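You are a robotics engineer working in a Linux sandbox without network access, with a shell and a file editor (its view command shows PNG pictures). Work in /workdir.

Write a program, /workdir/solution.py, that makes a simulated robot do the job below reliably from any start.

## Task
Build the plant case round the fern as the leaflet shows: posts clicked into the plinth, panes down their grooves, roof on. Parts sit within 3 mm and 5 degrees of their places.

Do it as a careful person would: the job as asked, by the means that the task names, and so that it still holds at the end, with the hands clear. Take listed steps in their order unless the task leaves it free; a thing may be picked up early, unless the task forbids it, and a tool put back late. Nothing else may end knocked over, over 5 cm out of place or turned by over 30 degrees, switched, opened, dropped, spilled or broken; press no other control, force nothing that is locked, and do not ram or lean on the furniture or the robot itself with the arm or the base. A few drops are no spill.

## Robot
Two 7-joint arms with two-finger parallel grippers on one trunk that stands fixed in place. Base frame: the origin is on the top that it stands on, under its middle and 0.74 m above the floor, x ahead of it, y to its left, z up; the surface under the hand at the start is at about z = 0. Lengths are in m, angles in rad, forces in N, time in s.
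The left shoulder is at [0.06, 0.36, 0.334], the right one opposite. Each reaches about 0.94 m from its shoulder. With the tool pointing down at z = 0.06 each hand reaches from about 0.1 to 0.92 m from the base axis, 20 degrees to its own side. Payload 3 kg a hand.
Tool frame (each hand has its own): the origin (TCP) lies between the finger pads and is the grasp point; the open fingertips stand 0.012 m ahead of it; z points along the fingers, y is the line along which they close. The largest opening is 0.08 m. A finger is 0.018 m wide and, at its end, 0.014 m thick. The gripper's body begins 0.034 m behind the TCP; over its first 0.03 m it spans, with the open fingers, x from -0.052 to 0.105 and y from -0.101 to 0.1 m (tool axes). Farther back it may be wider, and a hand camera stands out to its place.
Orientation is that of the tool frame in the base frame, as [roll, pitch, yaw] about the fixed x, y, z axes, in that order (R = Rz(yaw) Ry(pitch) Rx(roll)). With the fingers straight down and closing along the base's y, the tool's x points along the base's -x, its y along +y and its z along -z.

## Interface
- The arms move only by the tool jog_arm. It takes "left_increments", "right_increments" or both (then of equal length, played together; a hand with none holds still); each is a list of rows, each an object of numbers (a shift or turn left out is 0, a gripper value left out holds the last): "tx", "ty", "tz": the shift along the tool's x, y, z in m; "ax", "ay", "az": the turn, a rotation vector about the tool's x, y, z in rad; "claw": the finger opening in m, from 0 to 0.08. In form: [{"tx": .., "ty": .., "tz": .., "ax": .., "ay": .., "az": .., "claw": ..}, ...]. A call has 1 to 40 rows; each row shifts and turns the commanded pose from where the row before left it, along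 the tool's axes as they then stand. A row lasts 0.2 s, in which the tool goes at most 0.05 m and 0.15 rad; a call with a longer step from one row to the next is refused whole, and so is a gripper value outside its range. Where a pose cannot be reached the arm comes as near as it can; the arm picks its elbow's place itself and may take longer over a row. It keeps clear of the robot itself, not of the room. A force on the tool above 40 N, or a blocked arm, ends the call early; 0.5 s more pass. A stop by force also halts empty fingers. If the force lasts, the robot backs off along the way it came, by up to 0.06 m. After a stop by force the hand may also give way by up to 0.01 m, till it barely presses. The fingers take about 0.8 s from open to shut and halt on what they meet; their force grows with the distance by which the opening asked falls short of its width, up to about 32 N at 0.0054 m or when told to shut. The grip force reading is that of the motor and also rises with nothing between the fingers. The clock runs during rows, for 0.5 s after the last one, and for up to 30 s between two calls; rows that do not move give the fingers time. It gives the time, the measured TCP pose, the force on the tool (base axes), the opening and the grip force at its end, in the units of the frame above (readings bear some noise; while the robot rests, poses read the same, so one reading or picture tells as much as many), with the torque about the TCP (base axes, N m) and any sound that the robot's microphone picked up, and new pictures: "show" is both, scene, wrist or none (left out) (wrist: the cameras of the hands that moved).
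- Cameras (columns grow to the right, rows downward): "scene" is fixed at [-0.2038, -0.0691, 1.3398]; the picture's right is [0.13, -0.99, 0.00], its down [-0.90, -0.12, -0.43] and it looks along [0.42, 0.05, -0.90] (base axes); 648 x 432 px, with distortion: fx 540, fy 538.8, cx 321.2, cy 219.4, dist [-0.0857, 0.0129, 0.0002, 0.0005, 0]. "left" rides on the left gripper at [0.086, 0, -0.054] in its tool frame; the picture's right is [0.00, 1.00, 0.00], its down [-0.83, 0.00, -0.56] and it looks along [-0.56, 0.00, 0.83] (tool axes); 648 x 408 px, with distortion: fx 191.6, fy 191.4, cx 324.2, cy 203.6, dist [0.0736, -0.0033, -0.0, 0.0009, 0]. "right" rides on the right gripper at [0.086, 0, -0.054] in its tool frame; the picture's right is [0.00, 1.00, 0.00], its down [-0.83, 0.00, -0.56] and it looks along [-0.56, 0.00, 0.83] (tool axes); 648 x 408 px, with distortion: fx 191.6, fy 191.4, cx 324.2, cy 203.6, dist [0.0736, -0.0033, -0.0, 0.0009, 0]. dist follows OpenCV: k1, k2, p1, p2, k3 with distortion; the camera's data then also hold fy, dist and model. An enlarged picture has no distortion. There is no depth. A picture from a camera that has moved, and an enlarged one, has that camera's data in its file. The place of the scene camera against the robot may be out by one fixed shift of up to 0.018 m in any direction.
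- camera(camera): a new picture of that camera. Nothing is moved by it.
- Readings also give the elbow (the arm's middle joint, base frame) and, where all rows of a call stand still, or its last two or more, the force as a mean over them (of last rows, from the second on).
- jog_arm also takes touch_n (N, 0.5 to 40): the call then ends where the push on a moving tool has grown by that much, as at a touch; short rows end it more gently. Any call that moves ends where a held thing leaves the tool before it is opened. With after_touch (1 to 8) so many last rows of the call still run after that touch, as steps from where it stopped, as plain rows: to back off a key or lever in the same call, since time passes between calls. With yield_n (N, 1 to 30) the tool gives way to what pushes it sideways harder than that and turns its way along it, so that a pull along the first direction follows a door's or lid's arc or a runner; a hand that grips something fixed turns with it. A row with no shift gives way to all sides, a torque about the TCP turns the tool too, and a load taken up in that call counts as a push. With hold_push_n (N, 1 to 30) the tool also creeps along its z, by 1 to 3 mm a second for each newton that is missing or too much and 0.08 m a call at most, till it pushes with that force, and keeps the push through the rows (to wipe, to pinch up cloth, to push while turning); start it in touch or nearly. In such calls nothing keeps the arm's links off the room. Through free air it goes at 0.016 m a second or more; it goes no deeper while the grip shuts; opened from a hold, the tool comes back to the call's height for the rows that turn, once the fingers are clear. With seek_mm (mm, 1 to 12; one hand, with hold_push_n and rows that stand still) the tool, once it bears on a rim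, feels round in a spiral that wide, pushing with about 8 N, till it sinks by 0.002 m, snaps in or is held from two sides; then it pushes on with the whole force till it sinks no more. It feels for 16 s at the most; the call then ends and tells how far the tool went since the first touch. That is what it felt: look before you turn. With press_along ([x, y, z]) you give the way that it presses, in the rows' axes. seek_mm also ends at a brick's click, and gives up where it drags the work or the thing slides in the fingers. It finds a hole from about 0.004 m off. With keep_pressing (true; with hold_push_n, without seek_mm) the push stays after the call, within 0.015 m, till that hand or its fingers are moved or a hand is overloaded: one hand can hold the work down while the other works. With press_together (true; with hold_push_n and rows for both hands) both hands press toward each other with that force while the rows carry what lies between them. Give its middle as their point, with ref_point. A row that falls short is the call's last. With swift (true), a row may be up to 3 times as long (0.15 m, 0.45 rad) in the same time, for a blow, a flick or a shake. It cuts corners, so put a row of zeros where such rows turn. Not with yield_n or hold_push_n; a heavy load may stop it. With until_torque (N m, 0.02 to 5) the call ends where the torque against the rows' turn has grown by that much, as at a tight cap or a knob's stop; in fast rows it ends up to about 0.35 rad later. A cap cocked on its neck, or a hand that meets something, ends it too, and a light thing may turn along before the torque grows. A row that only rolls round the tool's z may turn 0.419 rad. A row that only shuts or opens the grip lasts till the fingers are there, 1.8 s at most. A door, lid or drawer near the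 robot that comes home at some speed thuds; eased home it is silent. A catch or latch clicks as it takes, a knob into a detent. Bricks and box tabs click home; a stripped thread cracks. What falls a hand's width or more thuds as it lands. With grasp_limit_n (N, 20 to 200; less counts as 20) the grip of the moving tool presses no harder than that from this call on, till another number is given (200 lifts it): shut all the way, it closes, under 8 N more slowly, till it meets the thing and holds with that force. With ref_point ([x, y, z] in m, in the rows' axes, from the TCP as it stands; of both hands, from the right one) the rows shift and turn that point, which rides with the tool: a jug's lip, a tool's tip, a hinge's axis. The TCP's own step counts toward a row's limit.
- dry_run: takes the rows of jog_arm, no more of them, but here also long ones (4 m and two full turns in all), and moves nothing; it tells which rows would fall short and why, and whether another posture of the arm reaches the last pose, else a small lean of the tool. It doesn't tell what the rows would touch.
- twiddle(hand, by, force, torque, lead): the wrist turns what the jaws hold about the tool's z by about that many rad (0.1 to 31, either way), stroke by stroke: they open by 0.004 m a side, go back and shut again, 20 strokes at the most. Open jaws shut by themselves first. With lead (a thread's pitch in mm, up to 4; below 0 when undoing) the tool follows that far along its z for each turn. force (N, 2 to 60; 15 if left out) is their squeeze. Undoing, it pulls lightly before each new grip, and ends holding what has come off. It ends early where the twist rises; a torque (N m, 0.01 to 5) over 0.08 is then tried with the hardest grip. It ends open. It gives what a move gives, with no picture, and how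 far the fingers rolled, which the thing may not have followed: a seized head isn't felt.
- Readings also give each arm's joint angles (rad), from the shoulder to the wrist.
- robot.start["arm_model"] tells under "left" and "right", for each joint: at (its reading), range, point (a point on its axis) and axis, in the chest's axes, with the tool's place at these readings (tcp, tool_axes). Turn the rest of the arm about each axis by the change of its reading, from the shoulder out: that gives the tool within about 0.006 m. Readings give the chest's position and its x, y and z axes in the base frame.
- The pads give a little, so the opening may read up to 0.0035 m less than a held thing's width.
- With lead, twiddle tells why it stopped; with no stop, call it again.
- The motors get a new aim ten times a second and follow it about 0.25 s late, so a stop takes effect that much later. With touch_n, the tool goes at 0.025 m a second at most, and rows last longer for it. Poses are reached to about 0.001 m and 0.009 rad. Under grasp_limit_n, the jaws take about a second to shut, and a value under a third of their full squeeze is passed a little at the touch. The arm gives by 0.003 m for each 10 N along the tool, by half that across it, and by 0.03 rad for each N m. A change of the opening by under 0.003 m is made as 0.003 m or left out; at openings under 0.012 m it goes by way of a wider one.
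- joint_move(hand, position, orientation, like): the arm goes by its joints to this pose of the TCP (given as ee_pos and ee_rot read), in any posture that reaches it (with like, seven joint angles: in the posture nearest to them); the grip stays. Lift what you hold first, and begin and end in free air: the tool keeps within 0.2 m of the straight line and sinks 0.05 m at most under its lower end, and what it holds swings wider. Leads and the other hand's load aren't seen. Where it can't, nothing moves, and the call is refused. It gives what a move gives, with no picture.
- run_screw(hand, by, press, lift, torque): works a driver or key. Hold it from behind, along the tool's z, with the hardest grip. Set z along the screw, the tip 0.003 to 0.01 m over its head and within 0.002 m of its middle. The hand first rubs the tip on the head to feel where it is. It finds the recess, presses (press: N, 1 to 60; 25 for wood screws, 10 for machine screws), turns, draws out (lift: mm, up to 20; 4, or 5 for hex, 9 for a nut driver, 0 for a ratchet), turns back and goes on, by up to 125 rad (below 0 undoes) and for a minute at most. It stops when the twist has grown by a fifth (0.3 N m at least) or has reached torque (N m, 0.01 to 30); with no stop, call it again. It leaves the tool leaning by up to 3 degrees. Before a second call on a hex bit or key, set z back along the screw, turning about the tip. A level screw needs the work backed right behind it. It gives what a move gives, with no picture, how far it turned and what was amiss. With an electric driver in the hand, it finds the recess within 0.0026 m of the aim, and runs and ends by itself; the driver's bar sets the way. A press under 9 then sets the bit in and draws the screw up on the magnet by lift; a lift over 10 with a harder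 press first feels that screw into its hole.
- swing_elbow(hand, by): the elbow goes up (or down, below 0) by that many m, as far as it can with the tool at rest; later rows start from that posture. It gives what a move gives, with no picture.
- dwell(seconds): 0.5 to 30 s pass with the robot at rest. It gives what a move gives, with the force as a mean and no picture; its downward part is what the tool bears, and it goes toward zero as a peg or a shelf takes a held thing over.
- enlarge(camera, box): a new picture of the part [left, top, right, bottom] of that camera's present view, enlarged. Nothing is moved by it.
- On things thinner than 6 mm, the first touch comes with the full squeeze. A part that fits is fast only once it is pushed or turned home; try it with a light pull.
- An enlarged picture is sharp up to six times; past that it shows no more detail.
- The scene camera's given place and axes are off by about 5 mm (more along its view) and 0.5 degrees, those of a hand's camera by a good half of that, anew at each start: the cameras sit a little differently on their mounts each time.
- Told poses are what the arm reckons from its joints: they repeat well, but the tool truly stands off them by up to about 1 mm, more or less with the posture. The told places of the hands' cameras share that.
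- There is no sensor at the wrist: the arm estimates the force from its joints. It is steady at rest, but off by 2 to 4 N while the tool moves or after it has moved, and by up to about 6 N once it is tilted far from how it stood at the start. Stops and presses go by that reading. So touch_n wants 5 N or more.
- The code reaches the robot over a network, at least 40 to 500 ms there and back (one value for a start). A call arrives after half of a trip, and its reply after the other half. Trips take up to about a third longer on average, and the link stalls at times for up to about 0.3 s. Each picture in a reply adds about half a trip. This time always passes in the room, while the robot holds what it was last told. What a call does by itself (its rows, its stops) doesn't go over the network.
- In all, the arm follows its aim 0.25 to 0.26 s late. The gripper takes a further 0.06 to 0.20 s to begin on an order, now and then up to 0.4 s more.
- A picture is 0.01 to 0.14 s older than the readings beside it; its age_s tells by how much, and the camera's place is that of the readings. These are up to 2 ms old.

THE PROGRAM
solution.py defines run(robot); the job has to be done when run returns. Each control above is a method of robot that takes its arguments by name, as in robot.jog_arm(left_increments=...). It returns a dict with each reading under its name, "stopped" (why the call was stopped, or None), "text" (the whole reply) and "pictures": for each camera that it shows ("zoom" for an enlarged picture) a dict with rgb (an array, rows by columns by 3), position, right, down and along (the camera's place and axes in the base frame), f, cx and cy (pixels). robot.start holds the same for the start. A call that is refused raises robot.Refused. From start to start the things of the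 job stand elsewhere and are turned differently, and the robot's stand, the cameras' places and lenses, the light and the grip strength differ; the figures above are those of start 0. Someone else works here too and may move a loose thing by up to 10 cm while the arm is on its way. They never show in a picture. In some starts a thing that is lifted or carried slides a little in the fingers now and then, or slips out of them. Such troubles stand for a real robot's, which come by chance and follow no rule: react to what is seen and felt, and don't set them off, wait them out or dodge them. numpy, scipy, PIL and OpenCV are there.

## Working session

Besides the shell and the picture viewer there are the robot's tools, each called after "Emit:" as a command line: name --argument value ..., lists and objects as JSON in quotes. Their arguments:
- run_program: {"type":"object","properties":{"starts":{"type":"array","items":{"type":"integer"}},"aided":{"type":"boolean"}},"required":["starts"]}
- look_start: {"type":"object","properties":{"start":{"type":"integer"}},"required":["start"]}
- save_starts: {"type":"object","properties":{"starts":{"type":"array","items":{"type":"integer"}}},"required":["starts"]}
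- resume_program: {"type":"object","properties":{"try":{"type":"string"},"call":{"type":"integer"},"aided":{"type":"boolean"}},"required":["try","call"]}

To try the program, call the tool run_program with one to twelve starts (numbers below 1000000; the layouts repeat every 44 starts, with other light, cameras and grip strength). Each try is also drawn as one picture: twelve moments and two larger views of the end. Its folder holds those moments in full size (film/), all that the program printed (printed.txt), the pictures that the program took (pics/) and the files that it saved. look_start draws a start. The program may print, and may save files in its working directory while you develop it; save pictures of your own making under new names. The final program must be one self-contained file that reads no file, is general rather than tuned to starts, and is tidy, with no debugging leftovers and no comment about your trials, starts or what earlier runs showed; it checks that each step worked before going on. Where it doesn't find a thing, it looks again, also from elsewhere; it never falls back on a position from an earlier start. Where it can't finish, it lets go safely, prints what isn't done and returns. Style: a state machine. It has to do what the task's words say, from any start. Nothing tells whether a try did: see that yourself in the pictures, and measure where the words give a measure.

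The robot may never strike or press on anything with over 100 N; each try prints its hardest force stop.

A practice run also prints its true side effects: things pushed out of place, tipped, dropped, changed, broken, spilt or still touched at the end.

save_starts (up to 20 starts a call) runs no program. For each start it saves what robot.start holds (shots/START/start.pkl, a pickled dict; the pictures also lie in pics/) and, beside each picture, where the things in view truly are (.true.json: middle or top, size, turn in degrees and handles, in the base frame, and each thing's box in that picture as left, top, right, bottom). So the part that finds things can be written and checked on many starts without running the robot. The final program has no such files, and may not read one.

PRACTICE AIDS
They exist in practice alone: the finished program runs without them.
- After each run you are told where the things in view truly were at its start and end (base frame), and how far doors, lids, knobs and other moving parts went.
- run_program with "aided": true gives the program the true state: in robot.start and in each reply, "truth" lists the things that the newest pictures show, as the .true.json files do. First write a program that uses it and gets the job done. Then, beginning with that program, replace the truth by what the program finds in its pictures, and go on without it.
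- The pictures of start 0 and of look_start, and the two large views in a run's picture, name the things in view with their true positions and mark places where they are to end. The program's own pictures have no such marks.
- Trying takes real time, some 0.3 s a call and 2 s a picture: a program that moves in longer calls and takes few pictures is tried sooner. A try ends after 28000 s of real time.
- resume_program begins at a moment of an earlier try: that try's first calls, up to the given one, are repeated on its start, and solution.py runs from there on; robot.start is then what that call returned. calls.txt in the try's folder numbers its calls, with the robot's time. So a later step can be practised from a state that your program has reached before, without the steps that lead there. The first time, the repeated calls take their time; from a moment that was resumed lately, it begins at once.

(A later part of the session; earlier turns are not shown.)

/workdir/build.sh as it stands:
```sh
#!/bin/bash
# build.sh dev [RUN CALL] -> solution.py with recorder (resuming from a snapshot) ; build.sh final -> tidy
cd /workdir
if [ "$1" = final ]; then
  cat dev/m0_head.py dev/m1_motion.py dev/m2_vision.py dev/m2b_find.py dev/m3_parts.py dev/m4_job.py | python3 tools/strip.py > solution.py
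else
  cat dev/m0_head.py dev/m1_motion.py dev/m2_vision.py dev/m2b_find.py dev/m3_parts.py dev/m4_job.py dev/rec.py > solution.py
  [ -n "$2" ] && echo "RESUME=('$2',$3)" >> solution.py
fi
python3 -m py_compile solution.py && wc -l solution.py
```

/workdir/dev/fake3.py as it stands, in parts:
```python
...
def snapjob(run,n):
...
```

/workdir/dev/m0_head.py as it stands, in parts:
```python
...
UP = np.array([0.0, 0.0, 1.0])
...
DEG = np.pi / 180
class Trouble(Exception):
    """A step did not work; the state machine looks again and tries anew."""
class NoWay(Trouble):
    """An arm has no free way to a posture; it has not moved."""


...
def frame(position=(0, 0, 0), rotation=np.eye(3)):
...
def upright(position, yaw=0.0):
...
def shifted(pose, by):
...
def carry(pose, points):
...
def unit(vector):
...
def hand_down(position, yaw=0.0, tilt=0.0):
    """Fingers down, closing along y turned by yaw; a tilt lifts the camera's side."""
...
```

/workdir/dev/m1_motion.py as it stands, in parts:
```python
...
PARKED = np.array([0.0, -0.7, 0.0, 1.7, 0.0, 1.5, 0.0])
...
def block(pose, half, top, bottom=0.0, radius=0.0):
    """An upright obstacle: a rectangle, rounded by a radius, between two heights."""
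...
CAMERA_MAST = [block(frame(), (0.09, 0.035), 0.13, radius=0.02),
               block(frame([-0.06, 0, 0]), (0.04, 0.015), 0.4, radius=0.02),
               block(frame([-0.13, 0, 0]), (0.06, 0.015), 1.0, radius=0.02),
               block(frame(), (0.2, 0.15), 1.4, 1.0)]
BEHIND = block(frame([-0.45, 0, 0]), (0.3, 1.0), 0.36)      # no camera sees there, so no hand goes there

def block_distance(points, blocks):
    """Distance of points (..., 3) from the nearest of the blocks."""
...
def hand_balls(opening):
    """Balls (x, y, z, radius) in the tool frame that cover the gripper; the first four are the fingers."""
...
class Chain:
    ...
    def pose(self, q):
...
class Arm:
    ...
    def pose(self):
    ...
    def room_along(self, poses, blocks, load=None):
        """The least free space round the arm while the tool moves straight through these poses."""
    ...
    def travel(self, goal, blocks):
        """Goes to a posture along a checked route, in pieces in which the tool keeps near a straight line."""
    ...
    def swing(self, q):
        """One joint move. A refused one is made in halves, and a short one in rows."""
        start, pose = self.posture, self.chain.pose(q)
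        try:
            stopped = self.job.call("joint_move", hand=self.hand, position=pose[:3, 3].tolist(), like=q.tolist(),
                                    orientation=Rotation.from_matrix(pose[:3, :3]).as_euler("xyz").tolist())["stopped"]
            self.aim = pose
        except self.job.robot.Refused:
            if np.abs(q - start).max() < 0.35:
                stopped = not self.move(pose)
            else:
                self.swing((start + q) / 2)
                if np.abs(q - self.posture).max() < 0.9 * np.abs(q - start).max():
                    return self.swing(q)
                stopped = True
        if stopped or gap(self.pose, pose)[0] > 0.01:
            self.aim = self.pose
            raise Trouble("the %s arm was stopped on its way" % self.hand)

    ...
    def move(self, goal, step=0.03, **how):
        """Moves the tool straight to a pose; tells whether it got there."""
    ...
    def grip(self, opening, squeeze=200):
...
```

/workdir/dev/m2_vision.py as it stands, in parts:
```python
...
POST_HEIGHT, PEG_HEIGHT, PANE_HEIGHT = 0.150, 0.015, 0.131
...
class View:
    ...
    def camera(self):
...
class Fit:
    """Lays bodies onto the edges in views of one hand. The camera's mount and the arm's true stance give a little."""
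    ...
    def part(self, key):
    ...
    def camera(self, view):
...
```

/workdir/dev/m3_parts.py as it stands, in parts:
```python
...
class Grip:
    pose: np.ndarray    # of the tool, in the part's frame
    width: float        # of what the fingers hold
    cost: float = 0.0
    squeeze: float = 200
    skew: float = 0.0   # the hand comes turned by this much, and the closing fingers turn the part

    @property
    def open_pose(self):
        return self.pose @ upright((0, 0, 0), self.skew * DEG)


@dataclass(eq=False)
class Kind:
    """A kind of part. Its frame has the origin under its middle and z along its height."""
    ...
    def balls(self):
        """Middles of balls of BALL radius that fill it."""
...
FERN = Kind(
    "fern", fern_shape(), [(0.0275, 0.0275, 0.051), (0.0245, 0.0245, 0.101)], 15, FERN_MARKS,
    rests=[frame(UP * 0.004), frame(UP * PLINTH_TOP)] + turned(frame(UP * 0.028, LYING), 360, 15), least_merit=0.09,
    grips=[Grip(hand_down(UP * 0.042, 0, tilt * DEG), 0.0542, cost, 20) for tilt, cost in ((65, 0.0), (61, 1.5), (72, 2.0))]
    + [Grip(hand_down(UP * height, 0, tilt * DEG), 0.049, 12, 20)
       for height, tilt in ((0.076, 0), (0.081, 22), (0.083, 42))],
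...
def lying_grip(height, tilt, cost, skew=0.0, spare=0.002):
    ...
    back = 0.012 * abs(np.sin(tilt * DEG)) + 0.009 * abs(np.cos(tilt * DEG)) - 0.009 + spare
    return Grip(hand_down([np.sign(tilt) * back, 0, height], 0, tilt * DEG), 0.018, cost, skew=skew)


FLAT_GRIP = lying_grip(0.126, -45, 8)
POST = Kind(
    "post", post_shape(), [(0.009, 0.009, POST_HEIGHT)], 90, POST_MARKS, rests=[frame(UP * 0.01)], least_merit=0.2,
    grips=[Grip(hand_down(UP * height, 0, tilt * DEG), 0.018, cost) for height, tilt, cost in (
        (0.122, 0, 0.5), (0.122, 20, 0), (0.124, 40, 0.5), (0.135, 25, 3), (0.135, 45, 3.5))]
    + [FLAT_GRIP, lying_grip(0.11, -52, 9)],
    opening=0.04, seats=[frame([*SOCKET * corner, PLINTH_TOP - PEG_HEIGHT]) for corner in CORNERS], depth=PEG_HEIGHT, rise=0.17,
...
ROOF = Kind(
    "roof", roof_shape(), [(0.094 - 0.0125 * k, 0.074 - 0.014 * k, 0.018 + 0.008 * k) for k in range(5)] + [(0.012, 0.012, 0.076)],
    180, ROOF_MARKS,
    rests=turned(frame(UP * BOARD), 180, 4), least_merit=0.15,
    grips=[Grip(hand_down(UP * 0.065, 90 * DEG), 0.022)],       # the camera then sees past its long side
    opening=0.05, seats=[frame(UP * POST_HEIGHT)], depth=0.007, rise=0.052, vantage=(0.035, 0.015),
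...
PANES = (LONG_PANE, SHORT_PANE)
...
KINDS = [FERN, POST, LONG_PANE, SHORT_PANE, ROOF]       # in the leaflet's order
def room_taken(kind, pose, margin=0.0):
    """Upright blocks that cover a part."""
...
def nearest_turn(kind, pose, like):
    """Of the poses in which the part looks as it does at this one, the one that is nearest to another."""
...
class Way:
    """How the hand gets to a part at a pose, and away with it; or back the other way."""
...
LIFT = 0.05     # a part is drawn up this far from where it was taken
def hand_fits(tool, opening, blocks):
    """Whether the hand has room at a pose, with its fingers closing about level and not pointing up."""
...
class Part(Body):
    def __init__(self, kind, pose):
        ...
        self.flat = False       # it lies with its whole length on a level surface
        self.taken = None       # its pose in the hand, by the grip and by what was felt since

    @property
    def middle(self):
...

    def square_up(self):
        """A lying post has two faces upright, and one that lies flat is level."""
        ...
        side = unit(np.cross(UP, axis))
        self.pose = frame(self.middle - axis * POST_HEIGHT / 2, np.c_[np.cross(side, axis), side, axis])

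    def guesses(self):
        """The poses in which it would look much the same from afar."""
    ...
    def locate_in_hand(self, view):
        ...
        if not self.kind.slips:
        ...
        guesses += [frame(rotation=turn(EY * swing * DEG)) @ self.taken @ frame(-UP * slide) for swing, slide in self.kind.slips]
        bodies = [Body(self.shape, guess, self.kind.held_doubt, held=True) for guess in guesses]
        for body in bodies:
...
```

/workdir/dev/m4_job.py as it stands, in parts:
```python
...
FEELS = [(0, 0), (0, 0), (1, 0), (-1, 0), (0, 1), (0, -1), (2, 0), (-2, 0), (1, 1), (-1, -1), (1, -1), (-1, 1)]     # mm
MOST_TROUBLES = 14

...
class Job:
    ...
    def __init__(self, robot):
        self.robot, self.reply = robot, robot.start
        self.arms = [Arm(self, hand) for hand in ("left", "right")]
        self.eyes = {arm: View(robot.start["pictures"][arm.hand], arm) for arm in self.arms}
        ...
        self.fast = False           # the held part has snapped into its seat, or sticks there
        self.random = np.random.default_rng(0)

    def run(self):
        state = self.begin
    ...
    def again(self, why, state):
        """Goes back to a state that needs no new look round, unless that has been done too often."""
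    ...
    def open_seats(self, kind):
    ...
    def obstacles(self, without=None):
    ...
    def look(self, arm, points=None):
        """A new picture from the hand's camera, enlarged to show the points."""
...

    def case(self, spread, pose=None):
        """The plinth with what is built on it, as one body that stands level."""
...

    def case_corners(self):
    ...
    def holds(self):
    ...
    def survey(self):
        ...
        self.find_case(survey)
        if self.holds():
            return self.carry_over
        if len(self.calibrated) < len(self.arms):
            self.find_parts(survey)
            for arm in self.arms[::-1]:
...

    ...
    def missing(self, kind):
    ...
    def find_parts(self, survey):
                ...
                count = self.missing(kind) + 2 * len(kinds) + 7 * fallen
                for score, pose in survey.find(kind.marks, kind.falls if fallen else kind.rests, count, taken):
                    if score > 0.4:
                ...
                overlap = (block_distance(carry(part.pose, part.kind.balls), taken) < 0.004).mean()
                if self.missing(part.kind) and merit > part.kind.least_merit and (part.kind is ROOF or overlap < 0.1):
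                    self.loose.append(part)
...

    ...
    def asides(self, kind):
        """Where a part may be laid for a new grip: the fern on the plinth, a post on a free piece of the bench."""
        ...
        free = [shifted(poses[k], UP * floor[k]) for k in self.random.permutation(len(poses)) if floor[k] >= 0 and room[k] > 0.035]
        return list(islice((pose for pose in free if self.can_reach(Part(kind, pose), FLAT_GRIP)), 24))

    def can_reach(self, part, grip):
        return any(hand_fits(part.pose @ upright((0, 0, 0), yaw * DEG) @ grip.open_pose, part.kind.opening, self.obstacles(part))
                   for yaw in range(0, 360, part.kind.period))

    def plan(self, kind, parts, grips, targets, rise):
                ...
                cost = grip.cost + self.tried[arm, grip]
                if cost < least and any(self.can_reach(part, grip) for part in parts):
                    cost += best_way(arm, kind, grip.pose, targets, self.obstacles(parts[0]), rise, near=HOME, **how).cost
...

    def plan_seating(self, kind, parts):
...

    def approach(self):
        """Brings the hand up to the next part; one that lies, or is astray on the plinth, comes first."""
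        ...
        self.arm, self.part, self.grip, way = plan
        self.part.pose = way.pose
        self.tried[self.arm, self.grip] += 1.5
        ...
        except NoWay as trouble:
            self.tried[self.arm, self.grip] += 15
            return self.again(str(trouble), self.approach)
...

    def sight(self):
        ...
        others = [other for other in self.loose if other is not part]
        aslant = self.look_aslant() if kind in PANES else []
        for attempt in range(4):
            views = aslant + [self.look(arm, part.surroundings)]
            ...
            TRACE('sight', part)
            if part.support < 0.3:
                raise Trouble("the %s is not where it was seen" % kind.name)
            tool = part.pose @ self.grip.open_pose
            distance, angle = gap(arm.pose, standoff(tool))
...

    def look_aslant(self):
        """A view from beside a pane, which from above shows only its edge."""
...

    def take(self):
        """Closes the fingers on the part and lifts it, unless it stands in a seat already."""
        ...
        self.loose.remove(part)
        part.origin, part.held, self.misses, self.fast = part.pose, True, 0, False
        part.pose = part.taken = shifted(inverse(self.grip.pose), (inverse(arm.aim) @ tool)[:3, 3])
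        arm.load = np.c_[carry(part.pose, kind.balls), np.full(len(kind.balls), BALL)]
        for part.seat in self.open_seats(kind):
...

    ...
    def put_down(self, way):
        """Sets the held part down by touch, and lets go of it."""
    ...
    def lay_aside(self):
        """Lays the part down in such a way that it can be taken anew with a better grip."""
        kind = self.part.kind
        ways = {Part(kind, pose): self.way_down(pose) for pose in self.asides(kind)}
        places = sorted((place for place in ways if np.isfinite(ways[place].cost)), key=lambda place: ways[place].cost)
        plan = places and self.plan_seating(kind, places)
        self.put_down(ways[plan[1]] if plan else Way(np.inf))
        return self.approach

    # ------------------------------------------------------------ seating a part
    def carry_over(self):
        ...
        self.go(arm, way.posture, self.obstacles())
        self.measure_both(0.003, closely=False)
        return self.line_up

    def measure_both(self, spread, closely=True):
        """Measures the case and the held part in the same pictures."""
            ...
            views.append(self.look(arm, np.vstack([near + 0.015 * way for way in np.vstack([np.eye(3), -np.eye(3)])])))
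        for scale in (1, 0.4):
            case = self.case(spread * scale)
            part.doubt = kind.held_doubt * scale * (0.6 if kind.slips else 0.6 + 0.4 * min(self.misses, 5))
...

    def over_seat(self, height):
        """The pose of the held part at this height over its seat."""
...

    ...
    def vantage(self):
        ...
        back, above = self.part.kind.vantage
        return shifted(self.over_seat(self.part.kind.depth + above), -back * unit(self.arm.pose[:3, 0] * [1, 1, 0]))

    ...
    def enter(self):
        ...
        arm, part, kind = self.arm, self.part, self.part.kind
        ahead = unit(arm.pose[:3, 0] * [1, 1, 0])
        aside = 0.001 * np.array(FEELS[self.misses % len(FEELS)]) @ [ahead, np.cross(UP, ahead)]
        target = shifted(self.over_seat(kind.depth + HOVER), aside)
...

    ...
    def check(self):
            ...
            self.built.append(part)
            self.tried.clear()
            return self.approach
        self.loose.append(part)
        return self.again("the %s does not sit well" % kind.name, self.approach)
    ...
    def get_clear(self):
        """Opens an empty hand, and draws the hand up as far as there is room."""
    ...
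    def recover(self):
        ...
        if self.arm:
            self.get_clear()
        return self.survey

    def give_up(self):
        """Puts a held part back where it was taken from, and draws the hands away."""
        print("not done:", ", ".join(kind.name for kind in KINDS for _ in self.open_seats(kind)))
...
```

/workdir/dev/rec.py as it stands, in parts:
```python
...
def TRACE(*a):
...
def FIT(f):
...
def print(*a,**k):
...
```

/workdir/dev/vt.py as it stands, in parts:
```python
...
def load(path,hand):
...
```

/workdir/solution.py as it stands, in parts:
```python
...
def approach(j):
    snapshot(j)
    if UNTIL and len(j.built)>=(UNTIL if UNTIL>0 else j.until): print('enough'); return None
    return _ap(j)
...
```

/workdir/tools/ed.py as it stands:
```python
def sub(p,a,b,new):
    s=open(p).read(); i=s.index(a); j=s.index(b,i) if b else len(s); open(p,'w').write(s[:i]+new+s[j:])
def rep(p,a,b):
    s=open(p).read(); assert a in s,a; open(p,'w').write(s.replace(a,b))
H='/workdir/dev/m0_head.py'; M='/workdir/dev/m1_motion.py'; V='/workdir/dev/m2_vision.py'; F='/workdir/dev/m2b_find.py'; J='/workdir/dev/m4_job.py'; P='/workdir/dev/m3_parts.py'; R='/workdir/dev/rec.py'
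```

```bash
cd /workdir && cat > dev/t_ref.py <<'E'
exec(open('/workdir/dev/fake3.py').read())
j=snapjob('028_start21',118); a=j.arms[0]
def rep(q,name):
    q=np.array(q); at,r=a.chain.balls(q[None],hand_balls(.04)); out=[]
    for nm,b in (('m0',CAMERA_MAST[0]),('m1',CAMERA_MAST[1]),('m2',CAMERA_MAST[2]),('col',j.arms[1].chain.column)):
        d=block_distance(at[0],[b])-r; out.append('%s %.3f b%d'%(nm,d.min(),d.argmin()))
    print(name,a.chain.pose(q)[:3,3],out)
rep([0.97,0.68,0.63,1.94,-0.88,1.46,-0.25],'refused'); rep([0.86,0.62,0.68,2.04,-0.88,1.32,-0.28],'refused'); rep([1.05,0.55,0.47,2.06,-0.78,1.23,-0.35],'refused')
rep([0.69,0.34,0.52,1.88,-0.67,1.48,-0.18],'ok')
d=pickle.load(open('/workdir/runs/027_start0/v153.pkl','rb')); rep(d['rep']['left_joint angles'],'ok027')
E
python3 dev/t_ref.py; grep -n "^12[34] " runs/028_start21/log.txt | cut -c1-300; sed -n 124,126p runs/028_start21/calls.txt | cut -c1-400
```

```text
refused [ 0.166 -0.129  0.086] ['m0 0.013 b50', 'm1 0.029 b7', 'm2 0.074 b7', 'col 0.014 b64']
refused [ 0.173 -0.121  0.086] ['m0 0.002 b50', 'm1 0.039 b7', 'm2 0.088 b7', 'col 0.034 b64']
refused [ 0.173 -0.119  0.083] ['m0 -0.001 b50', 'm1 0.022 b7', 'm2 0.071 b7', 'col 0.036 b64']
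ok [ 0.363 -0.092  0.253] ['m0 0.198 b39', 'm1 0.169 b7', 'm2 0.176 b2', 'col 0.133 b9']
ok027 [ 0.204 -0.186  0.089] ['m0 0.142 b61', 'm1 0.140 b2', 'm2 0.164 b2', 'col 0.020 b18']
300:123 approach joint_move REFUSED it found no way there; nothing moved {'position': array([ 0.16, -0.13,  0.08]), 'like': array([ 0.97,  0.68,  0.63,  1.94, -0.88,  1.46, -0.25])} from [ 0.46 -0.01  0.35  1.82 -0.44  1.48 -0.13]
301:123 approach joi left t 287.1 [0.3638, -0.0897, 0.2507] [2.803, -0.588, 1.602] F [1.5, -1.0, 1.3] o 0.0399 {'e': '-0.5 0.9 -0.2'}  
302:124 approach joint_move REFUSED it found no way there; nothing moved {'position': array([ 0.16, -0.13,  0.08]), 'like': array([ 0.97,  0.68,  0.63,  1.94, -0.88,  1.46, -0.25])} from [ 0.69  0.34  0.52  1.88 -0.67  1.48 -0.18]
303:124 approach jog left t 290.1 [0.2619, -0.1088, 0.1661] [2.943, -0.709, 1.211] F [1.8, -1.3, -0.9] o 0.0399 {'e': '98.2 17.6 81.7'}  
124 290.1 s jog_arm
125 291.1 s jog_arm
126 299.0 s jog_arm
```

```bash
cd /workdir && mkdir -p bak/028 && cp dev/m*.py dev/rec.py bak/028/ && python3 - <<'E'
exec(open('tools/ed.py').read())
# 1 square_up
rep(P,"""        self.pose = frame(self.middle - axis * POST_HEIGHT / 2, np.c_[np.cross(side, axis), side, axis])
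""","""        pose = frame(self.middle - axis * POST_HEIGHT / 2, np.c_[np.cross(side, axis), side, axis])
        self.pose = nearest_turn(POST, pose, self.pose)
""")
# 3 play of grips
rep(P,"""    skew: float = 0.0   # the hand comes turned by this much, and the closing fingers turn the part
""","""    skew: float = 0.0   # the hand comes turned by this much, and the closing fingers turn the part
    play: tuple = None  # if it is not the usual one for the part
""")
rep(P,"""    return Grip(hand_down([np.sign(tilt) * back, 0, height], 0, tilt * DEG), 0.018, cost, skew=skew)""",
"""    pose = hand_down([np.sign(tilt) * back, 0, height], 0, tilt * DEG)
    return Grip(pose, 0.018, cost, skew=skew, play=(0.25, 0.6, 0.25, 0.8, 0.1, 0.8))""")
rep(P,'''    @property
    def held_doubt(self):
        return np.multiply(self.play, [0.001] * 3 + [DEG] * 3)

''','')
rep(P,"self.kind.held_doubt, held=True)","self.play, held=True)")
rep(P,"""        self.taken = None       # its pose in the hand, by the grip and by what was felt since
""","""        self.taken = None       # its pose in the hand, by the grip and by what was felt since
        self.play = None        # the doubt of that
""")
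rep(J,"        arm.load = np.c_[","        part.play = np.multiply(self.grip.play or kind.play, [0.001] * 3 + [DEG] * 3)\n        arm.load = np.c_[")
rep(J,"part.origin, part.held, self.misses, self.fast = part.pose, True, 0, False","part.origin, part.held, self.misses, self.fast, self.surveyed = part.pose, True, 0, False, False")
rep(J,"""        self.random = np.random.default_rng(0)

    def run""","""        self.surveyed = False       # the plinth has been looked for since the part was taken
        self.case_views = []
        self.random = np.random.default_rng(0)

    def run""")
rep(J,"""        if self.holds():
            return self.carry_over
        if len""","""        if self.holds():
            self.surveyed = True
            return self.carry_over
        if len""")
# 2, 4 aslant
sub(J,"        aslant = self.look_aslant() if","        for attempt in","""        sides = [arm.aim[:3, :3] @ [0, side * 0.05, -0.02] for side in (-1, 1)]
        aslant = self.look_aslant(sides, part.surroundings) if kind in PANES or part.lies else []
""")
sub(J,"    def look_aslant(self):","    def take(self):",'')
rep(J,"    def case(self, spread, pose=None):",'''    def look_aslant(self, shifts, points):
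        """A view from the first of these places near by that has room, if any has. The hand comes back."""
        arm, start = self.arm, self.arm.aim
        rooms = np.minimum([arm.room_along([shifted(start, shift)], self.obstacles()) for shift in shifts], 0.02)
        if rooms.max() < 0:
            return []
        arm.move(shifted(start, shifts[rooms.argmax()]))
        view = self.look(arm, points)
        arm.move(start)
        return [view]

    def case(self, spread, pose=None):''')
rep(J,"""        self.measure_both(0.003, closely=False)
""","""        behind = [UP * rise - 0.09 * arm.ahead for rise in (0, 0.06, 0.12)]
        self.case_views = self.look_aslant(behind, self.case_corners()) if kind is FERN else []     # it hides the plinth
        self.measure_both(0.003, closely=False)
""")
rep(J,"-back * unit(self.arm.pose[:3, 0] * [1, 1, 0]))","-back * self.arm.ahead)")
rep(J,"""        ahead = unit(arm.pose[:3, 0] * [1, 1, 0])
        aside = 0.001 * np.array(FEELS[self.misses % len(FEELS)]) @ [ahead, np.cross(UP, ahead)]""","""        aside = 0.001 * np.array(FEELS[self.misses % len(FEELS)]) @ [arm.ahead, np.cross(UP, arm.ahead)]""")
rep(M,"""    @property
    def posture(self):""",'''    @property
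    def ahead(self):
        """The level direction toward the hand's camera."""
        return unit(self.pose[:3, 0] * [1, 1, 0])

    @property
    def posture(self):''')
sub(J,"        for scale in (1, 0.4):\n            case = self.case(spread * scale)","    def over_seat",'''        case = self.plinth
        for scale in (1, 0.4):
            case = self.case(spread * scale, case.pose)
            part.doubt = part.play * scale * (0.6 if kind.slips else 0.6 + 0.4 * min(self.misses, 5))
            FIT(Fit(self.case_views + views, [case, part]).run())
        arm.load[:, :3] = carry(part.pose, kind.balls)
        TRACE('both', case, part)
        if case.support > (0.28 if closely else 0.2):
            self.plinth.pose = case.pose
        elif case.seen > 5 and not self.surveyed:
            raise Trouble("the case is not where it was seen")

''')
# 5 approach
sub(J,"    def approach(self):","        self.part.pose = way.pose",'''    def plan_taking(self, kind, parts):
        """A plan to seat one of the parts or, failing that, to lay one aside."""
        plan = self.plan_seating(kind, [part for part in parts if part.flat or not (kind is POST and part.lies)])
        self.seating = plan is not None
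        return plan or parts and kind.spare_grips and self.plan(kind, parts, kind.spare_grips, self.asides(kind), LIFT)

    def approach(self):
        """Brings the hand up to the next part; one that lies, or is astray on the plinth, comes first if it can."""
        kind = next((kind for kind in KINDS if self.open_seats(kind)), None)
        if kind is None:
            return self.finish
        parts = [part for part in self.loose if part.kind is kind]
        if not parts:
            raise Trouble("no %s is to be seen" % kind.name)
        astray = [part for part in parts if part.lies or np.linalg.norm((part.pose - self.plinth.pose)[:2, 3]) < 0.125]
        plan = self.plan_taking(kind, astray) or self.plan_taking(kind, [part for part in parts if part not in astray])
        if not plan:
            self.tried.clear()
            raise Trouble("no arm can take the %s" % kind.name)
        self.arm, self.part, self.grip, way = plan
''')
rep(J,"self.tried[self.arm, self.grip] += 15","self.tried[self.arm, self.grip] = np.inf")
rep(J,"""        self.put_down(ways[plan[1]] if plan else Way(np.inf))
        return self.approach
""","""        if not plan:
            return self.again("there is no place to lay the %s aside" % kind.name, self.lay_aside)
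        self.put_down(ways[plan[1]])
        return self.again("the %s is laid aside for a new grip" % kind.name, self.approach)
""")
rep(J,"""        kind = self.part.kind
        ways = {""","""        kind = self.part.kind
        self.tried.clear()
        ways = {""")
rep(J,"""            self.tried.clear()
            return self.approach""","""            self.tried.clear()
            self.troubles = 0
            return self.approach""")
rep(J,"MOST_TROUBLES = 14","MOST_TROUBLES = 12      # with one part")
rep(J,"""        return list(islice((pose for pose in free if self.can_reach(Part(kind, pose), FLAT_GRIP)), 24))

    def can_reach(self, part, grip):
        return any(hand_fits(part.pose @ upright((0, 0, 0), yaw * DEG) @ grip.open_pose, part.kind.opening, self.obstacles(part))
                   for yaw in range(0, 360, part.kind.period))
""","""        blocks = self.obstacles(self.part) + [ROUND_MAST]
        return list(islice((pose for pose in free if Part(kind, pose).has_room_for(FLAT_GRIP, blocks)), 24))
""")
rep(J,"any(self.can_reach(part, grip) for part in parts)","any(part.has_room_for(grip, self.obstacles(part)) for part in parts)")
rep(P,"    def square_up(self):","""    def has_room_for(self, grip, blocks):
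        return any(hand_fits(self.pose @ upright((0, 0, 0), yaw * DEG) @ grip.open_pose, self.kind.opening, blocks)
                   for yaw in range(0, 360, self.kind.period))

    def square_up(self):""")
rep(M,"BEHIND = block","ROUND_MAST = block(frame(), (0.09, 0.035), 0.3, radius=0.08)       # the robot may refuse to go so near\nBEHIND = block")
# 6 recover
rep(J,"""            self.get_clear()
        return self.survey
""","""            self.get_clear()
            if self.arm.pose[2, 3] < 0.3:
                self.arm.travel(PARKED, self.obstacles())
        return self.survey
""")
# 7 refusals
rep(M,"""            raise Trouble("the %s arm was stopped on its way" % self.hand)""","""            raise (Trouble if self.job.reply["stopped"] else NoWay)("the %s arm was stopped on its way" % self.hand)""")
rep(H,'"""An arm has no free way to a posture; it has not moved."""','"""An arm has no free way to a posture; it has touched nothing."""')
# merits of fallen parts
rep(J,"""                if self.missing(part.kind) and merit > part.kind.least_merit and (part.kind is ROOF or overlap < 0.1):""",
"""                least = part.kind.least_merit * (0.7 if fallen and self.plinth_known else 1)
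                if self.missing(part.kind) and merit > least and (part.kind is ROOF or overlap < 0.1):""".replace("self.plinth_known","self.arm"))
rep(J,"""            if part.support < 0.3:
                raise Trouble("the %s is not where it was seen" % kind.name)""","""            if part.support < 0.3:
                self.mirages += room_taken(kind, part.origin) * (kind is POST and part.lies)
                raise Trouble("the %s is not where it was seen" % kind.name)""")
rep(J,"kind.falls if fallen else kind.rests, count, taken):","kind.falls if fallen else kind.rests, count, taken + self.mirages[-2:]):")
rep(J,"        self.case_views = []\n","        self.case_views, self.mirages = [], []      # mirages: where something only looked like a lying post\n")
E
grep -n "recover" dev/m4_job.py; sed -n '/def recover/,/def give_up/p' dev/m4_job.py
```

```text
46:                state = self.recover if self.troubles < MOST_TROUBLES else self.give_up
587:    def recover(self):
    def recover(self):
        if self.holds() and self.fast:
            return self.release
        if self.arm:
            self.get_clear()
            if self.arm.pose[2, 3] < 0.3:
                self.arm.travel(PARKED, self.obstacles())
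        return self.survey

    def give_up(self):
```

```bash
cd /workdir && python3 - <<'E'
exec(open('tools/ed.py').read())
rep(J,"""            if part.support < 0.3:
                self.mirages += room_taken(kind, part.origin) * (kind is POST and part.lies)
""","""            if part.support < (0.24 if kind is POST and part.lies else 0.3):
""")
rep(J,"taken + self.mirages[-2:]):","taken):")
rep(J,"        self.case_views, self.mirages = [], []      # mirages: where something only looked like a lying post\n","        self.case_views = []        # of the plinth, taken for a part that hides it\n")
E
./build.sh dev && echo "DROP='post'; UNTIL=-1; MOST_TROUBLES=7" >> solution.py; cat > dev/t_aside.py <<'E'
exec(open('/workdir/dev/fake3.py').read())
for run,n in (('028_start21',87),('028_start29',83),('028_start19',87),('028_start23',155),('028_start27',90),('028_start17',89),('028_start15',90)):
    j=snapjob(run,n); j.boards=pickle.load(open('/workdir/runs/%s/s%03d.pkl'%(run,n),'rb'))['boards']; j.part=[p for p in j.loose if p.lies][0]
    t=time.time(); A=j.asides(POST); print(run,len(A),np.array([carry(a,UP*.075) for a in A])[:4,:2].ravel(),'%.1fs'%(time.time()-t))
E
python3 dev/t_aside.py
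```

```text
1925 solution.py
028_start21 24 [ 0.44 -0.45  0.26 -0.33  0.2   0.06  0.2   0.03] 0.2s
028_start29 24 [ 0.2  -0.45  0.44 -0.45  0.2  -0.03  0.26 -0.24] 0.2s
028_start19 24 [ 0.23 -0.03  0.2  -0.03  0.23 -0.3   0.14 -0.18] 0.2s
028_start23 24 [ 0.32 -0.24  0.23 -0.3   0.26  0.45  0.23 -0.39] 0.2s
028_start27 24 [ 0.44 -0.45  0.26 -0.33  0.26 -0.27  0.32  0.27] 0.2s
028_start17 24 [ 0.44 -0.45  0.38 -0.45  0.41  0.12  0.35 -0.45] 0.2s
028_start15 24 [ 0.32 -0.24  0.23 -0.3   0.26  0.45  0.23 -0.39] 0.2s
```

```bash
cd /workdir && python3 - <<'E'
exec(open('tools/ed.py').read())
rep(R,"(UNTIL if UNTIL>0 else j.until):","(UNTIL if UNTIL>0 else j.until) and not any(p.lies for p in j.loose) and not any(map(j.missing,KINDS)):")
E
./build.sh dev && echo "DROP='post'; UNTIL=-1; MOST_TROUBLES=7" >> solution.py
```

```text
1925 solution.py
```

Emit:
run_program --starts '[22,19,25,21,23,27,29,18]' --aided true

```text
start 22: the program ran to its end; ended at 267 s after 122 calls; force stops 0; side effects: none; picture: runs/029_start22/film.png
truly, at the start (base frame, m): slate plinth middle [0.413, 0.018, 0.015], turned 71.0 degrees; potted button fern middle [0.073, -0.192, 0.051], turned -162.0 degrees; long pane middle [0.488, -0.275, 0.075], turned -90.0 degrees; short pane middle [0.323, -0.275, 0.075], turned -90.0 degrees; short pane middle [0.378, -0.275, 0.075], turned -90.0 degrees; long pane middle [0.433, -0.275, 0.075], turned -90.0 degrees; hipped roof middle [0.44, 0.383, 0.047], turned 62.0 degrees; corner post middle [0.262, 0.435, 0.087], turned -91.0 degrees; corner post middle [0.261, 0.365, 0.087], turned -91.0 degrees; corner post middle [0.26, 0.295, 0.087], turned -91.0 degrees; corner post middle [0.258, 0.225, 0.087],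 turned -91.0 degrees; case leaflet middle [0.64, 0.03, 0.133], turned -90.0 degrees; left case parts board middle [0.365, 0.328, 0.014], turned -91.0 degrees; potted snake plant middle [0.653, 0.585, 0.289], turned 90.0 degrees; yellow cloth middle [0.448, 0.648, 0.025], its own corners [[0.516, 0.712, 0.001], [0.461, 0.628, 0.001], [0.366, 0.516, 0.001], [0.409, 0.741, 0.004]], 25% lying open; right case parts board middle [0.37, -0.275, 0.019], turned -90.0 degrees
truly, at the end (base frame, m): slate plinth middle [0.413, 0.018, 0.015], turned 71.0 degrees; potted button fern middle [0.413, 0.018, 0.073], turned -121.0 degrees; long pane middle [0.488, -0.275, 0.075], turned -90.0 degrees; short pane middle [0.323, -0.275, 0.075], turned -90.0 degrees; short pane middle [0.378, -0.275, 0.075], turned -90.0 degrees; long pane middle [0.433, -0.275, 0.075], turned -90.0 degrees; hipped roof middle [0.44, 0.383, 0.047], turned 62.0 degrees; corner post middle [0.262, 0.435, 0.087], turned -91.0 degrees; corner post middle [0.261, 0.365, 0.087], turned -91.0 degrees; corner post middle [0.26, 0.295, 0.087], turned -91.0 degrees; corner post middle [0.444, -0.077, 0.082], turned -109.0 degrees; case leaflet middle [0.64, 0.03, 0.133], turned -90.0 degrees; right case parts board middle [0.37, -0.275, 0.019], turned -90.0 degrees
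{'kind': 'post', 'nth': 0, 'frac': 0.22806366212953078}
carry_over: dropped by the test
enough
t 265.3 calls 122 cpu 41 MB 388

start 19: the program ran to its end; ended at 380 s after 213 calls; force stops 0; side effects: none; picture: runs/029_start19/film.png
truly, at the start (base frame, m): slate plinth middle [0.407, -0.105, 0.015], turned -160.0 degrees; potted button fern middle [0.251, -0.149, 0.027], turned -179.0 degrees; long pane middle [0.489, -0.375, 0.075], turned -90.0 degrees; short pane middle [0.324, -0.375, 0.075], turned -90.0 degrees; short pane middle [0.379, -0.375, 0.075], turned -90.0 degrees; long pane middle [0.434, -0.375, 0.075], turned -90.0 degrees; hipped roof middle [0.408, 0.19, 0.047], turned 105.0 degrees; corner post middle [0.228, 0.333, 0.087], turned -83.0 degrees; corner post middle [0.236, 0.264, 0.087], turned -83.0 degrees; corner post middle [0.245, 0.194, 0.087], turned -83.0 degrees; corner post middle [0.254, 0.125, 0.087], turned -83.0 degrees; case leaflet middle [0.646, -0.063, 0.133], turned -90.0 degrees; right case parts board middle [0.37, -0.375, 0.019], turned -90.0 degrees; potted snake plant middle [0.652, 0.485, 0.289], turned 90.0 degrees; left case parts board middle [0.345, 0.242, 0.014], turned -83.0 degrees
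truly, at the end (base frame, m): slate plinth middle [0.407, -0.105, 0.015], turned -159.0 degrees; potted button fern middle [0.406, -0.104, 0.073], turned 55.0 degrees; long pane middle [0.489, -0.375, 0.075], turned -90.0 degrees; short pane middle [0.324, -0.375, 0.075], turned -90.0 degrees; short pane middle [0.379, -0.375, 0.075], turned -90.0 degrees; long pane middle [0.434, -0.375, 0.075], turned -90.0 degrees; hipped roof middle [0.408, 0.19, 0.047], turned 105.0 degrees; corner post middle [0.228, 0.333, 0.087], turned -83.0 degrees; corner post middle [0.236, 0.264, 0.087], turned -83.0 degrees; corner post middle [0.461, -0.02, 0.082], turned -70.0 degrees; corner post middle [0.503, -0.133, 0.082], turned -159.0 degrees; case leaflet middle [0.646, -0.063, 0.133], turned -90.0 degrees; left case parts board middle [0.345, 0.242, 0.014], turned -83.0 degrees; right case parts board middle [0.37, -0.375, 0.019], turned -90.0 degrees
truly, parts that move: brown carton right top flap turns from 90 (shut) to 0 (open) degrees: -0 at the start, -0 to -0 on the way, -0 at the end; brown carton right wall turns from 90 (shut) to 0 (open) degrees: 2 at the start, 2 to 2 on the way, 2 at the end; brown carton back top flap turns from 90 (shut) to 0 (open) degrees: 0 at the start, 0 to 0 on the way, 0 at the end
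{'kind': 'post', 'nth': 1, 'frac': 0.46017507891758314}
carry_over: dropped by the test
the post is laid aside for a new grip
take: the hand met something at the post
enough
t 379.6 calls 213 cpu 78 MB 417

start 25: the program ran to its end; ended at 248 s after 143 calls; force stops 0; side effects: none; picture: runs/029_start25/film.png
truly, at the start (base frame, m): slate plinth middle [0.345, -0.087, 0.015], turned -159.0 degrees; potted button fern middle [0.163, -0.246, 0.051], turned -141.0 degrees; long pane middle [0.489, -0.375, 0.075], turned -90.0 degrees; short pane middle [0.324, -0.375, 0.075], turned -90.0 degrees; short pane middle [0.379, -0.375, 0.075], turned -90.0 degrees; long pane middle [0.434, -0.375, 0.075], turned -90.0 degrees; hipped roof middle [0.371, 0.334, 0.047], turned -3.0 degrees; corner post middle [0.243, 0.35, 0.087], turned -92.0 degrees; corner post middle [0.241, 0.28, 0.087], turned -92.0 degrees; corner post middle [0.238, 0.21, 0.087], turned -92.0 degrees; corner post middle [0.236, 0.14, 0.087], turned -92.0 degrees; case leaflet middle [0.647, -0.055, 0.133], turned -90.0 degrees; potted snake plant middle [0.652, 0.485, 0.289], turned 90.0 degrees; right case parts board middle [0.37, -0.375, 0.019], turned -90.0 degrees; left case parts board middle [0.344, 0.241, 0.014], turned -92.0 degrees
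truly, at the end (base frame, m): slate plinth middle [0.345, -0.088, 0.015], turned -159.0 degrees; potted button fern middle [0.345, -0.087, 0.073], turned -165.0 degrees; short pane middle [0.324, -0.375, 0.075], turned -90.0 degrees; hipped roof middle [0.369, 0.339, 0.047], turned -5.0 degrees; corner post middle [0.242, 0.358, 0.087], turned -94.0 degrees; corner post middle [0.238, 0.289, 0.087], turned -94.0 degrees; corner post middle [0.233, 0.219, 0.087], turned -94.0 degrees; corner post middle [0.291, -0.172, 0.082], turned -69.0 degrees; right case parts board middle [0.37, -0.375, 0.019], turned -90.0 degrees; case leaflet middle [0.654, -0.054, 0.133], turned -90.0 degrees
{'kind': 'post', 'nth': 0, 'frac': 0.4110936641378138}
carry_over: dropped by the test
the post is laid aside for a new grip
enough
t 248.2 calls 143 cpu 57 MB 421

start 21: the program ran to its end; ended at 317 s after 136 calls; force stops 0; side effects: none; picture: runs/029_start21/film.png
truly, at the start (base frame, m): slate plinth middle [0.382, 0.017, 0.015], turned -36.0 degrees; potted button fern middle [0.121, -0.125, 0.051], turned -82.0 degrees; long pane middle [0.488, -0.275, 0.075], turned -90.0 degrees; short pane middle [0.323, -0.275, 0.075], turned -90.0 degrees; short pane middle [0.378, -0.275, 0.075], turned -90.0 degrees; long pane middle [0.433, -0.275, 0.075], turned -90.0 degrees; hipped roof middle [0.409, 0.266, 0.047], turned 81.0 degrees; corner post middle [0.243, 0.441, 0.087], turned -87.0 degrees; corner post middle [0.246, 0.371, 0.087], turned -87.0 degrees; corner post middle [0.25, 0.302, 0.087], turned -87.0 degrees; corner post middle [0.253, 0.232, 0.087], turned -87.0 degrees; case leaflet middle [0.647, 0.031, 0.133], turned -89.0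 degrees; left case parts board middle [0.353, 0.341, 0.014], turned -87.0 degrees; potted snake plant middle [0.653, 0.585, 0.289], turned 90.0 degrees
truly, at the end (base frame, m): slate plinth middle [0.382, 0.017, 0.015], turned -36.0 degrees; potted button fern middle [0.382, 0.016, 0.073], turned -44.0 degrees; long pane middle [0.488, -0.275, 0.075], turned -90.0 degrees; short pane middle [0.323, -0.275, 0.075], turned -90.0 degrees; short pane middle [0.378, -0.275, 0.075], turned -90.0 degrees; long pane middle [0.433, -0.275, 0.075], turned -90.0 degrees; hipped roof middle [0.41, 0.266, 0.047], turned 81.0 degrees; corner post middle [0.243, 0.441, 0.087], turned -88.0 degrees; corner post middle [0.246, 0.372, 0.087], turned -88.0 degrees; corner post middle [0.249, 0.302, 0.087], turned -88.0 degrees; corner post middle [0.411, -0.079, 0.082], turned 54.0 degrees; case leaflet middle [0.647, 0.031, 0.133], turned -89.0 degrees; right case parts board middle [0.37, -0.275, 0.019], turned -90.0 degrees
{'kind': 'post', 'nth': 0, 'frac': 0.5955614085887146}
carry_over: dropped by the test
there is no place to lay the post aside
there is no place to lay the post aside
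the post is laid aside for a new grip
enough
t 315.5 calls 136 cpu 85 MB 406

start 23: the program ran to its end; ended at 425 s after 231 calls; force stops 0; side effects: none; picture: runs/029_start23/film.png
truly, at the start (base frame, m): slate plinth middle [0.313, -0.075, 0.015], turned 79.0 degrees; potted button fern middle [0.25, -0.239, 0.06], turned 70.0 degrees; long pane middle [0.488, -0.375, 0.075], turned -90.0 degrees; short pane middle [0.323, -0.375, 0.075], turned -90.0 degrees; short pane middle [0.378, -0.375, 0.075], turned -90.0 degrees; long pane middle [0.433, -0.375, 0.075], turned -90.0 degrees; hipped roof middle [0.47, 0.277, 0.047], turned 79.0 degrees; corner post middle [0.241, 0.342, 0.087], turned -91.0 degrees; corner post middle [0.239, 0.272, 0.087], turned -91.0 degrees; corner post middle [0.237, 0.202, 0.087], turned -91.0 degrees; corner post middle [0.236, 0.132, 0.087], turned -91.0 degrees; case leaflet middle [0.643, -0.059, 0.133], turned -89.0 degrees; left case parts board middle [0.343, 0.234, 0.014], turned -91.0 degrees; potted snake plant middle [0.653, 0.485, 0.289], turned 90.0 degrees; right case parts board middle [0.37, -0.375, 0.019], turned -90.0 degrees
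truly, at the end (base frame, m): slate plinth middle [0.314, -0.075, 0.015], turned 79.0 degrees; potted button fern middle [0.314, -0.075, 0.073], turned 58.0 degrees; long pane middle [0.488, -0.375, 0.075], turned -90.0 degrees; short pane middle [0.323, -0.375, 0.075], turned -90.0 degrees; short pane middle [0.378, -0.375, 0.075], turned -90.0 degrees; long pane middle [0.433, -0.375, 0.075], turned -90.0 degrees; hipped roof middle [0.47, 0.277, 0.047], turned 79.0 degrees; corner post middle [0.241, 0.342, 0.087], turned -91.0 degrees; corner post middle [0.239, 0.272, 0.087], turned -91.0 degrees; corner post middle [0.388, -0.008, 0.082], turned -9.0 degrees; corner post middle [0.357, -0.165, 0.082], turned -101.0 degrees; case leaflet middle [0.643, -0.059, 0.133], turned -89.0 degrees; left case parts board middle [0.343, 0.234, 0.014], turned -91.0 degrees; right case parts board middle [0.37, -0.375, 0.019], turned -90.0 degrees
{'kind': 'post', 'nth': 1, 'frac': 0.4877599668351186}
carry_over: dropped by the test
the post is laid aside for a new grip
take: the post did not come up
enough
t 424.4 calls 228 cpu 71 MB 426

start 27: the program ran to its end; ended at 497 s after 177 calls; force stops 0; side effects: none; picture: runs/029_start27/film.png
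truly, at the start (base frame, m): slate plinth middle [0.299, 0.029, 0.015], turned -58.0 degrees; potted button fern middle [0.247, -0.223, 0.06], turned 146.0 degrees; long pane middle [0.488, -0.275, 0.075], turned -90.0 degrees; short pane middle [0.323, -0.275, 0.075], turned -90.0 degrees; short pane middle [0.378, -0.275, 0.075], turned -90.0 degrees; long pane middle [0.433, -0.275, 0.075], turned -90.0 degrees; hipped roof middle [0.47, 0.366, 0.047], turned -17.0 degrees; corner post middle [0.253, 0.448, 0.087], turned -95.0 degrees; corner post middle [0.248, 0.378, 0.087], turned -95.0 degrees; corner post middle [0.242, 0.309, 0.087], turned -95.0 degrees; corner post middle [0.237, 0.239, 0.087], turned -95.0 degrees; case leaflet middle [0.64, 0.03, 0.133], turned -90.0 degrees; potted snake plant middle [0.653, 0.585, 0.289], turned 90.0 degrees; right case parts board middle [0.37, -0.275, 0.019], turned -90.0 degrees; left case parts board middle [0.35, 0.335, 0.014], turned -95.0 degrees; yellow cloth middle [0.448, 0.648, 0.025], its own corners [[0.516, 0.712, 0.001], [0.461, 0.628, 0.001], [0.366, 0.516, 0.001], [0.409, 0.741, 0.004]], 25% lying open
truly, at the end (base frame, m): slate plinth middle [0.299, 0.029, 0.015], turned -58.0 degrees; potted button fern middle [0.121, -0.021, 0.027], turned -31.0 degrees; long pane middle [0.488, -0.275, 0.075], turned -90.0 degrees; short pane middle [0.323, -0.275, 0.075], turned -90.0 degrees; short pane middle [0.378, -0.275, 0.075], turned -90.0 degrees; long pane middle [0.433, -0.275, 0.075], turned -90.0 degrees; hipped roof middle [0.47, 0.366, 0.047], turned -17.0 degrees; corner post middle [0.253, 0.448, 0.087], turned -95.0 degrees; corner post middle [0.248, 0.378, 0.087], turned -95.0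 degrees; corner post middle [0.242, 0.309, 0.087], turned -95.0 degrees; corner post middle [0.237, 0.239, 0.087], turned -95.0 degrees
{'kind': 'post', 'nth': 1, 'frac': 0.3025971816359425}
carry_over: the right arm was stopped on its way
approach: no arm can take the fern
approach: no arm can take the fern
approach: no arm can take the fern
approach: no arm can take the fern
approach: no arm can take the fern
approach: no arm can take the fern
not done: fern, post, post, post, post, long pane, long pane, short pane, short pane, roof
t 496.4 calls 177 cpu 245 MB 414

start 29: the program ran to its end; ended at 418 s after 204 calls; force stops 1, the hardest at 40 N; side effects: none; picture: runs/029_start29/film.png
truly, at the start (base frame, m): slate plinth middle [0.418, 0.094, 0.015], turned 178.0 degrees; potted button fern middle [0.157, -0.082, 0.051], turned -164.0 degrees; long pane middle [0.489, -0.225, 0.075], turned -90.0 degrees; short pane middle [0.324, -0.225, 0.075], turned -90.0 degrees; short pane middle [0.379, -0.225, 0.075], turned -90.0 degrees; long pane middle [0.434, -0.225, 0.075], turned -90.0 degrees; hipped roof middle [0.395, 0.413, 0.047], turned 35.0 degrees; corner post middle [0.255, 0.499, 0.087], turned -92.0 degrees; corner post middle [0.252, 0.429, 0.087], turned -92.0 degrees; corner post middle [0.249, 0.359, 0.087], turned -92.0 degrees; corner post middle [0.246, 0.289, 0.087], turned -92.0 degrees; case leaflet middle [0.64, 0.08, 0.133], turned -90.0 degrees; left case parts board middle [0.355, 0.389, 0.014], turned -92.0 degrees; right case parts board middle [0.37, -0.225, 0.019], turned -90.0 degrees; potted snake plant middle [0.652, 0.635, 0.289], turned 90.0 degrees
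truly, at the end (base frame, m): slate plinth middle [0.418, 0.094, 0.015], turned 178.0 degrees; potted button fern middle [0.418, 0.094, 0.073], turned -106.0 degrees; long pane middle [0.489, -0.225, 0.075], turned -90.0 degrees; short pane middle [0.324, -0.225, 0.075], turned -90.0 degrees; short pane middle [0.379, -0.225, 0.075], turned -90.0 degrees; long pane middle [0.434, -0.225, 0.075], turned -90.0 degrees; hipped roof middle [0.395, 0.413, 0.047], turned 35.0 degrees; corner post middle [0.252, 0.429, 0.087], turned -92.0 degrees; corner post middle [0.249, 0.359, 0.087], turned -92.0 degrees; corner post middle [0.34, 0.156, 0.082], turned -2.0 degrees; left case parts board middle [0.355, 0.389, 0.014], turned -92.0 degrees; case leaflet middle [0.64, 0.08, 0.133], turned -90.0 degrees; right case parts board middle [0.37, -0.225, 0.019], turned -90.0 degrees
truly, parts that move: brown carton right top flap turns from 90 (shut) to 0 (open) degrees: -0 at the start, -0 to -0 on the way, -0 at the end
{'kind': 'post', 'nth': 1, 'frac': 0.45001115048554746}
survey: some part is not to be seen
carry_over: dropped by the test
lay_aside: the right arm has no free way
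the post is laid aside for a new grip
enough
t 416.9 calls 204 cpu 84 MB 412

start 18: the program ran to its end; ended at 304 s after 175 calls; force stops 0; side effects: none; picture: runs/029_start18/film.png
truly, at the start (base frame, m): slate plinth middle [0.317, -0.016, 0.015], turned -180.0 degrees; potted button fern middle [0.174, -0.261, 0.051], turned -163.0 degrees; long pane middle [0.488, -0.325, 0.075], turned -90.0 degrees; short pane middle [0.323, -0.325, 0.075], turned -90.0 degrees; short pane middle [0.378, -0.325, 0.075], turned -90.0 degrees; long pane middle [0.433, -0.325, 0.075], turned -90.0 degrees; hipped roof middle [0.378, 0.257, 0.047], turned 173.0 degrees; corner post middle [0.246, 0.383, 0.087], turned -92.0 degrees; corner post middle [0.243, 0.314, 0.087], turned -92.0 degrees; corner post middle [0.241, 0.244, 0.087], turned -92.0 degrees; corner post middle [0.238, 0.174, 0.087], turned -92.0 degrees; potted snake plant middle [0.653, 0.535, 0.289], turned 90.0 degrees; right case parts board middle [0.37, -0.325, 0.019], turned -90.0 degrees; case leaflet middle [0.64, -0.02, 0.133], turned -90.0 degrees; left case parts board middle [0.347, 0.275, 0.014], turned -92.0 degrees; yellow cloth middle [0.448, 0.598, 0.025], its own corners [[0.516, 0.662, 0.001], [0.461, 0.578, 0.001], [0.366, 0.466, 0.001], [0.409, 0.691, 0.004]], 25% lying open
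truly, at the end (base frame, m): slate plinth middle [0.317, -0.016, 0.015], turned -180.0 degrees; potted button fern middle [0.357, -0.242, 0.036], turned -100.0 degrees; long pane middle [0.488, -0.325, 0.075], turned -90.0 degrees; short pane middle [0.323, -0.325, 0.075], turned -90.0 degrees; short pane middle [0.378, -0.326, 0.075], turned -90.0 degrees; long pane middle [0.433, -0.325, 0.075], turned -90.0 degrees; hipped roof middle [0.378, 0.257, 0.047], turned 173.0 degrees; corner post middle [0.246, 0.383, 0.087], turned -92.0 degrees; corner post middle [0.243, 0.314, 0.087], turned -92.0 degrees; corner post middle [0.241, 0.244, 0.087], turned -92.0 degrees; corner post middle [0.238, 0.174, 0.087], turned -92.0 degrees
{'kind': 'post', 'nth': 1, 'frac': 0.41476866943865864}
take: the fern did not come up
approach: no fern is to be seen
approach: no arm can take the fern
approach: no arm can take the fern
approach: no arm can take the fern
approach: no arm can take the fern
approach: no arm can take the fern
not done: fern, post, post, post, post, long pane, long pane, short pane, short pane, roof
t 303.5 calls 175 cpu 83 MB 404
```

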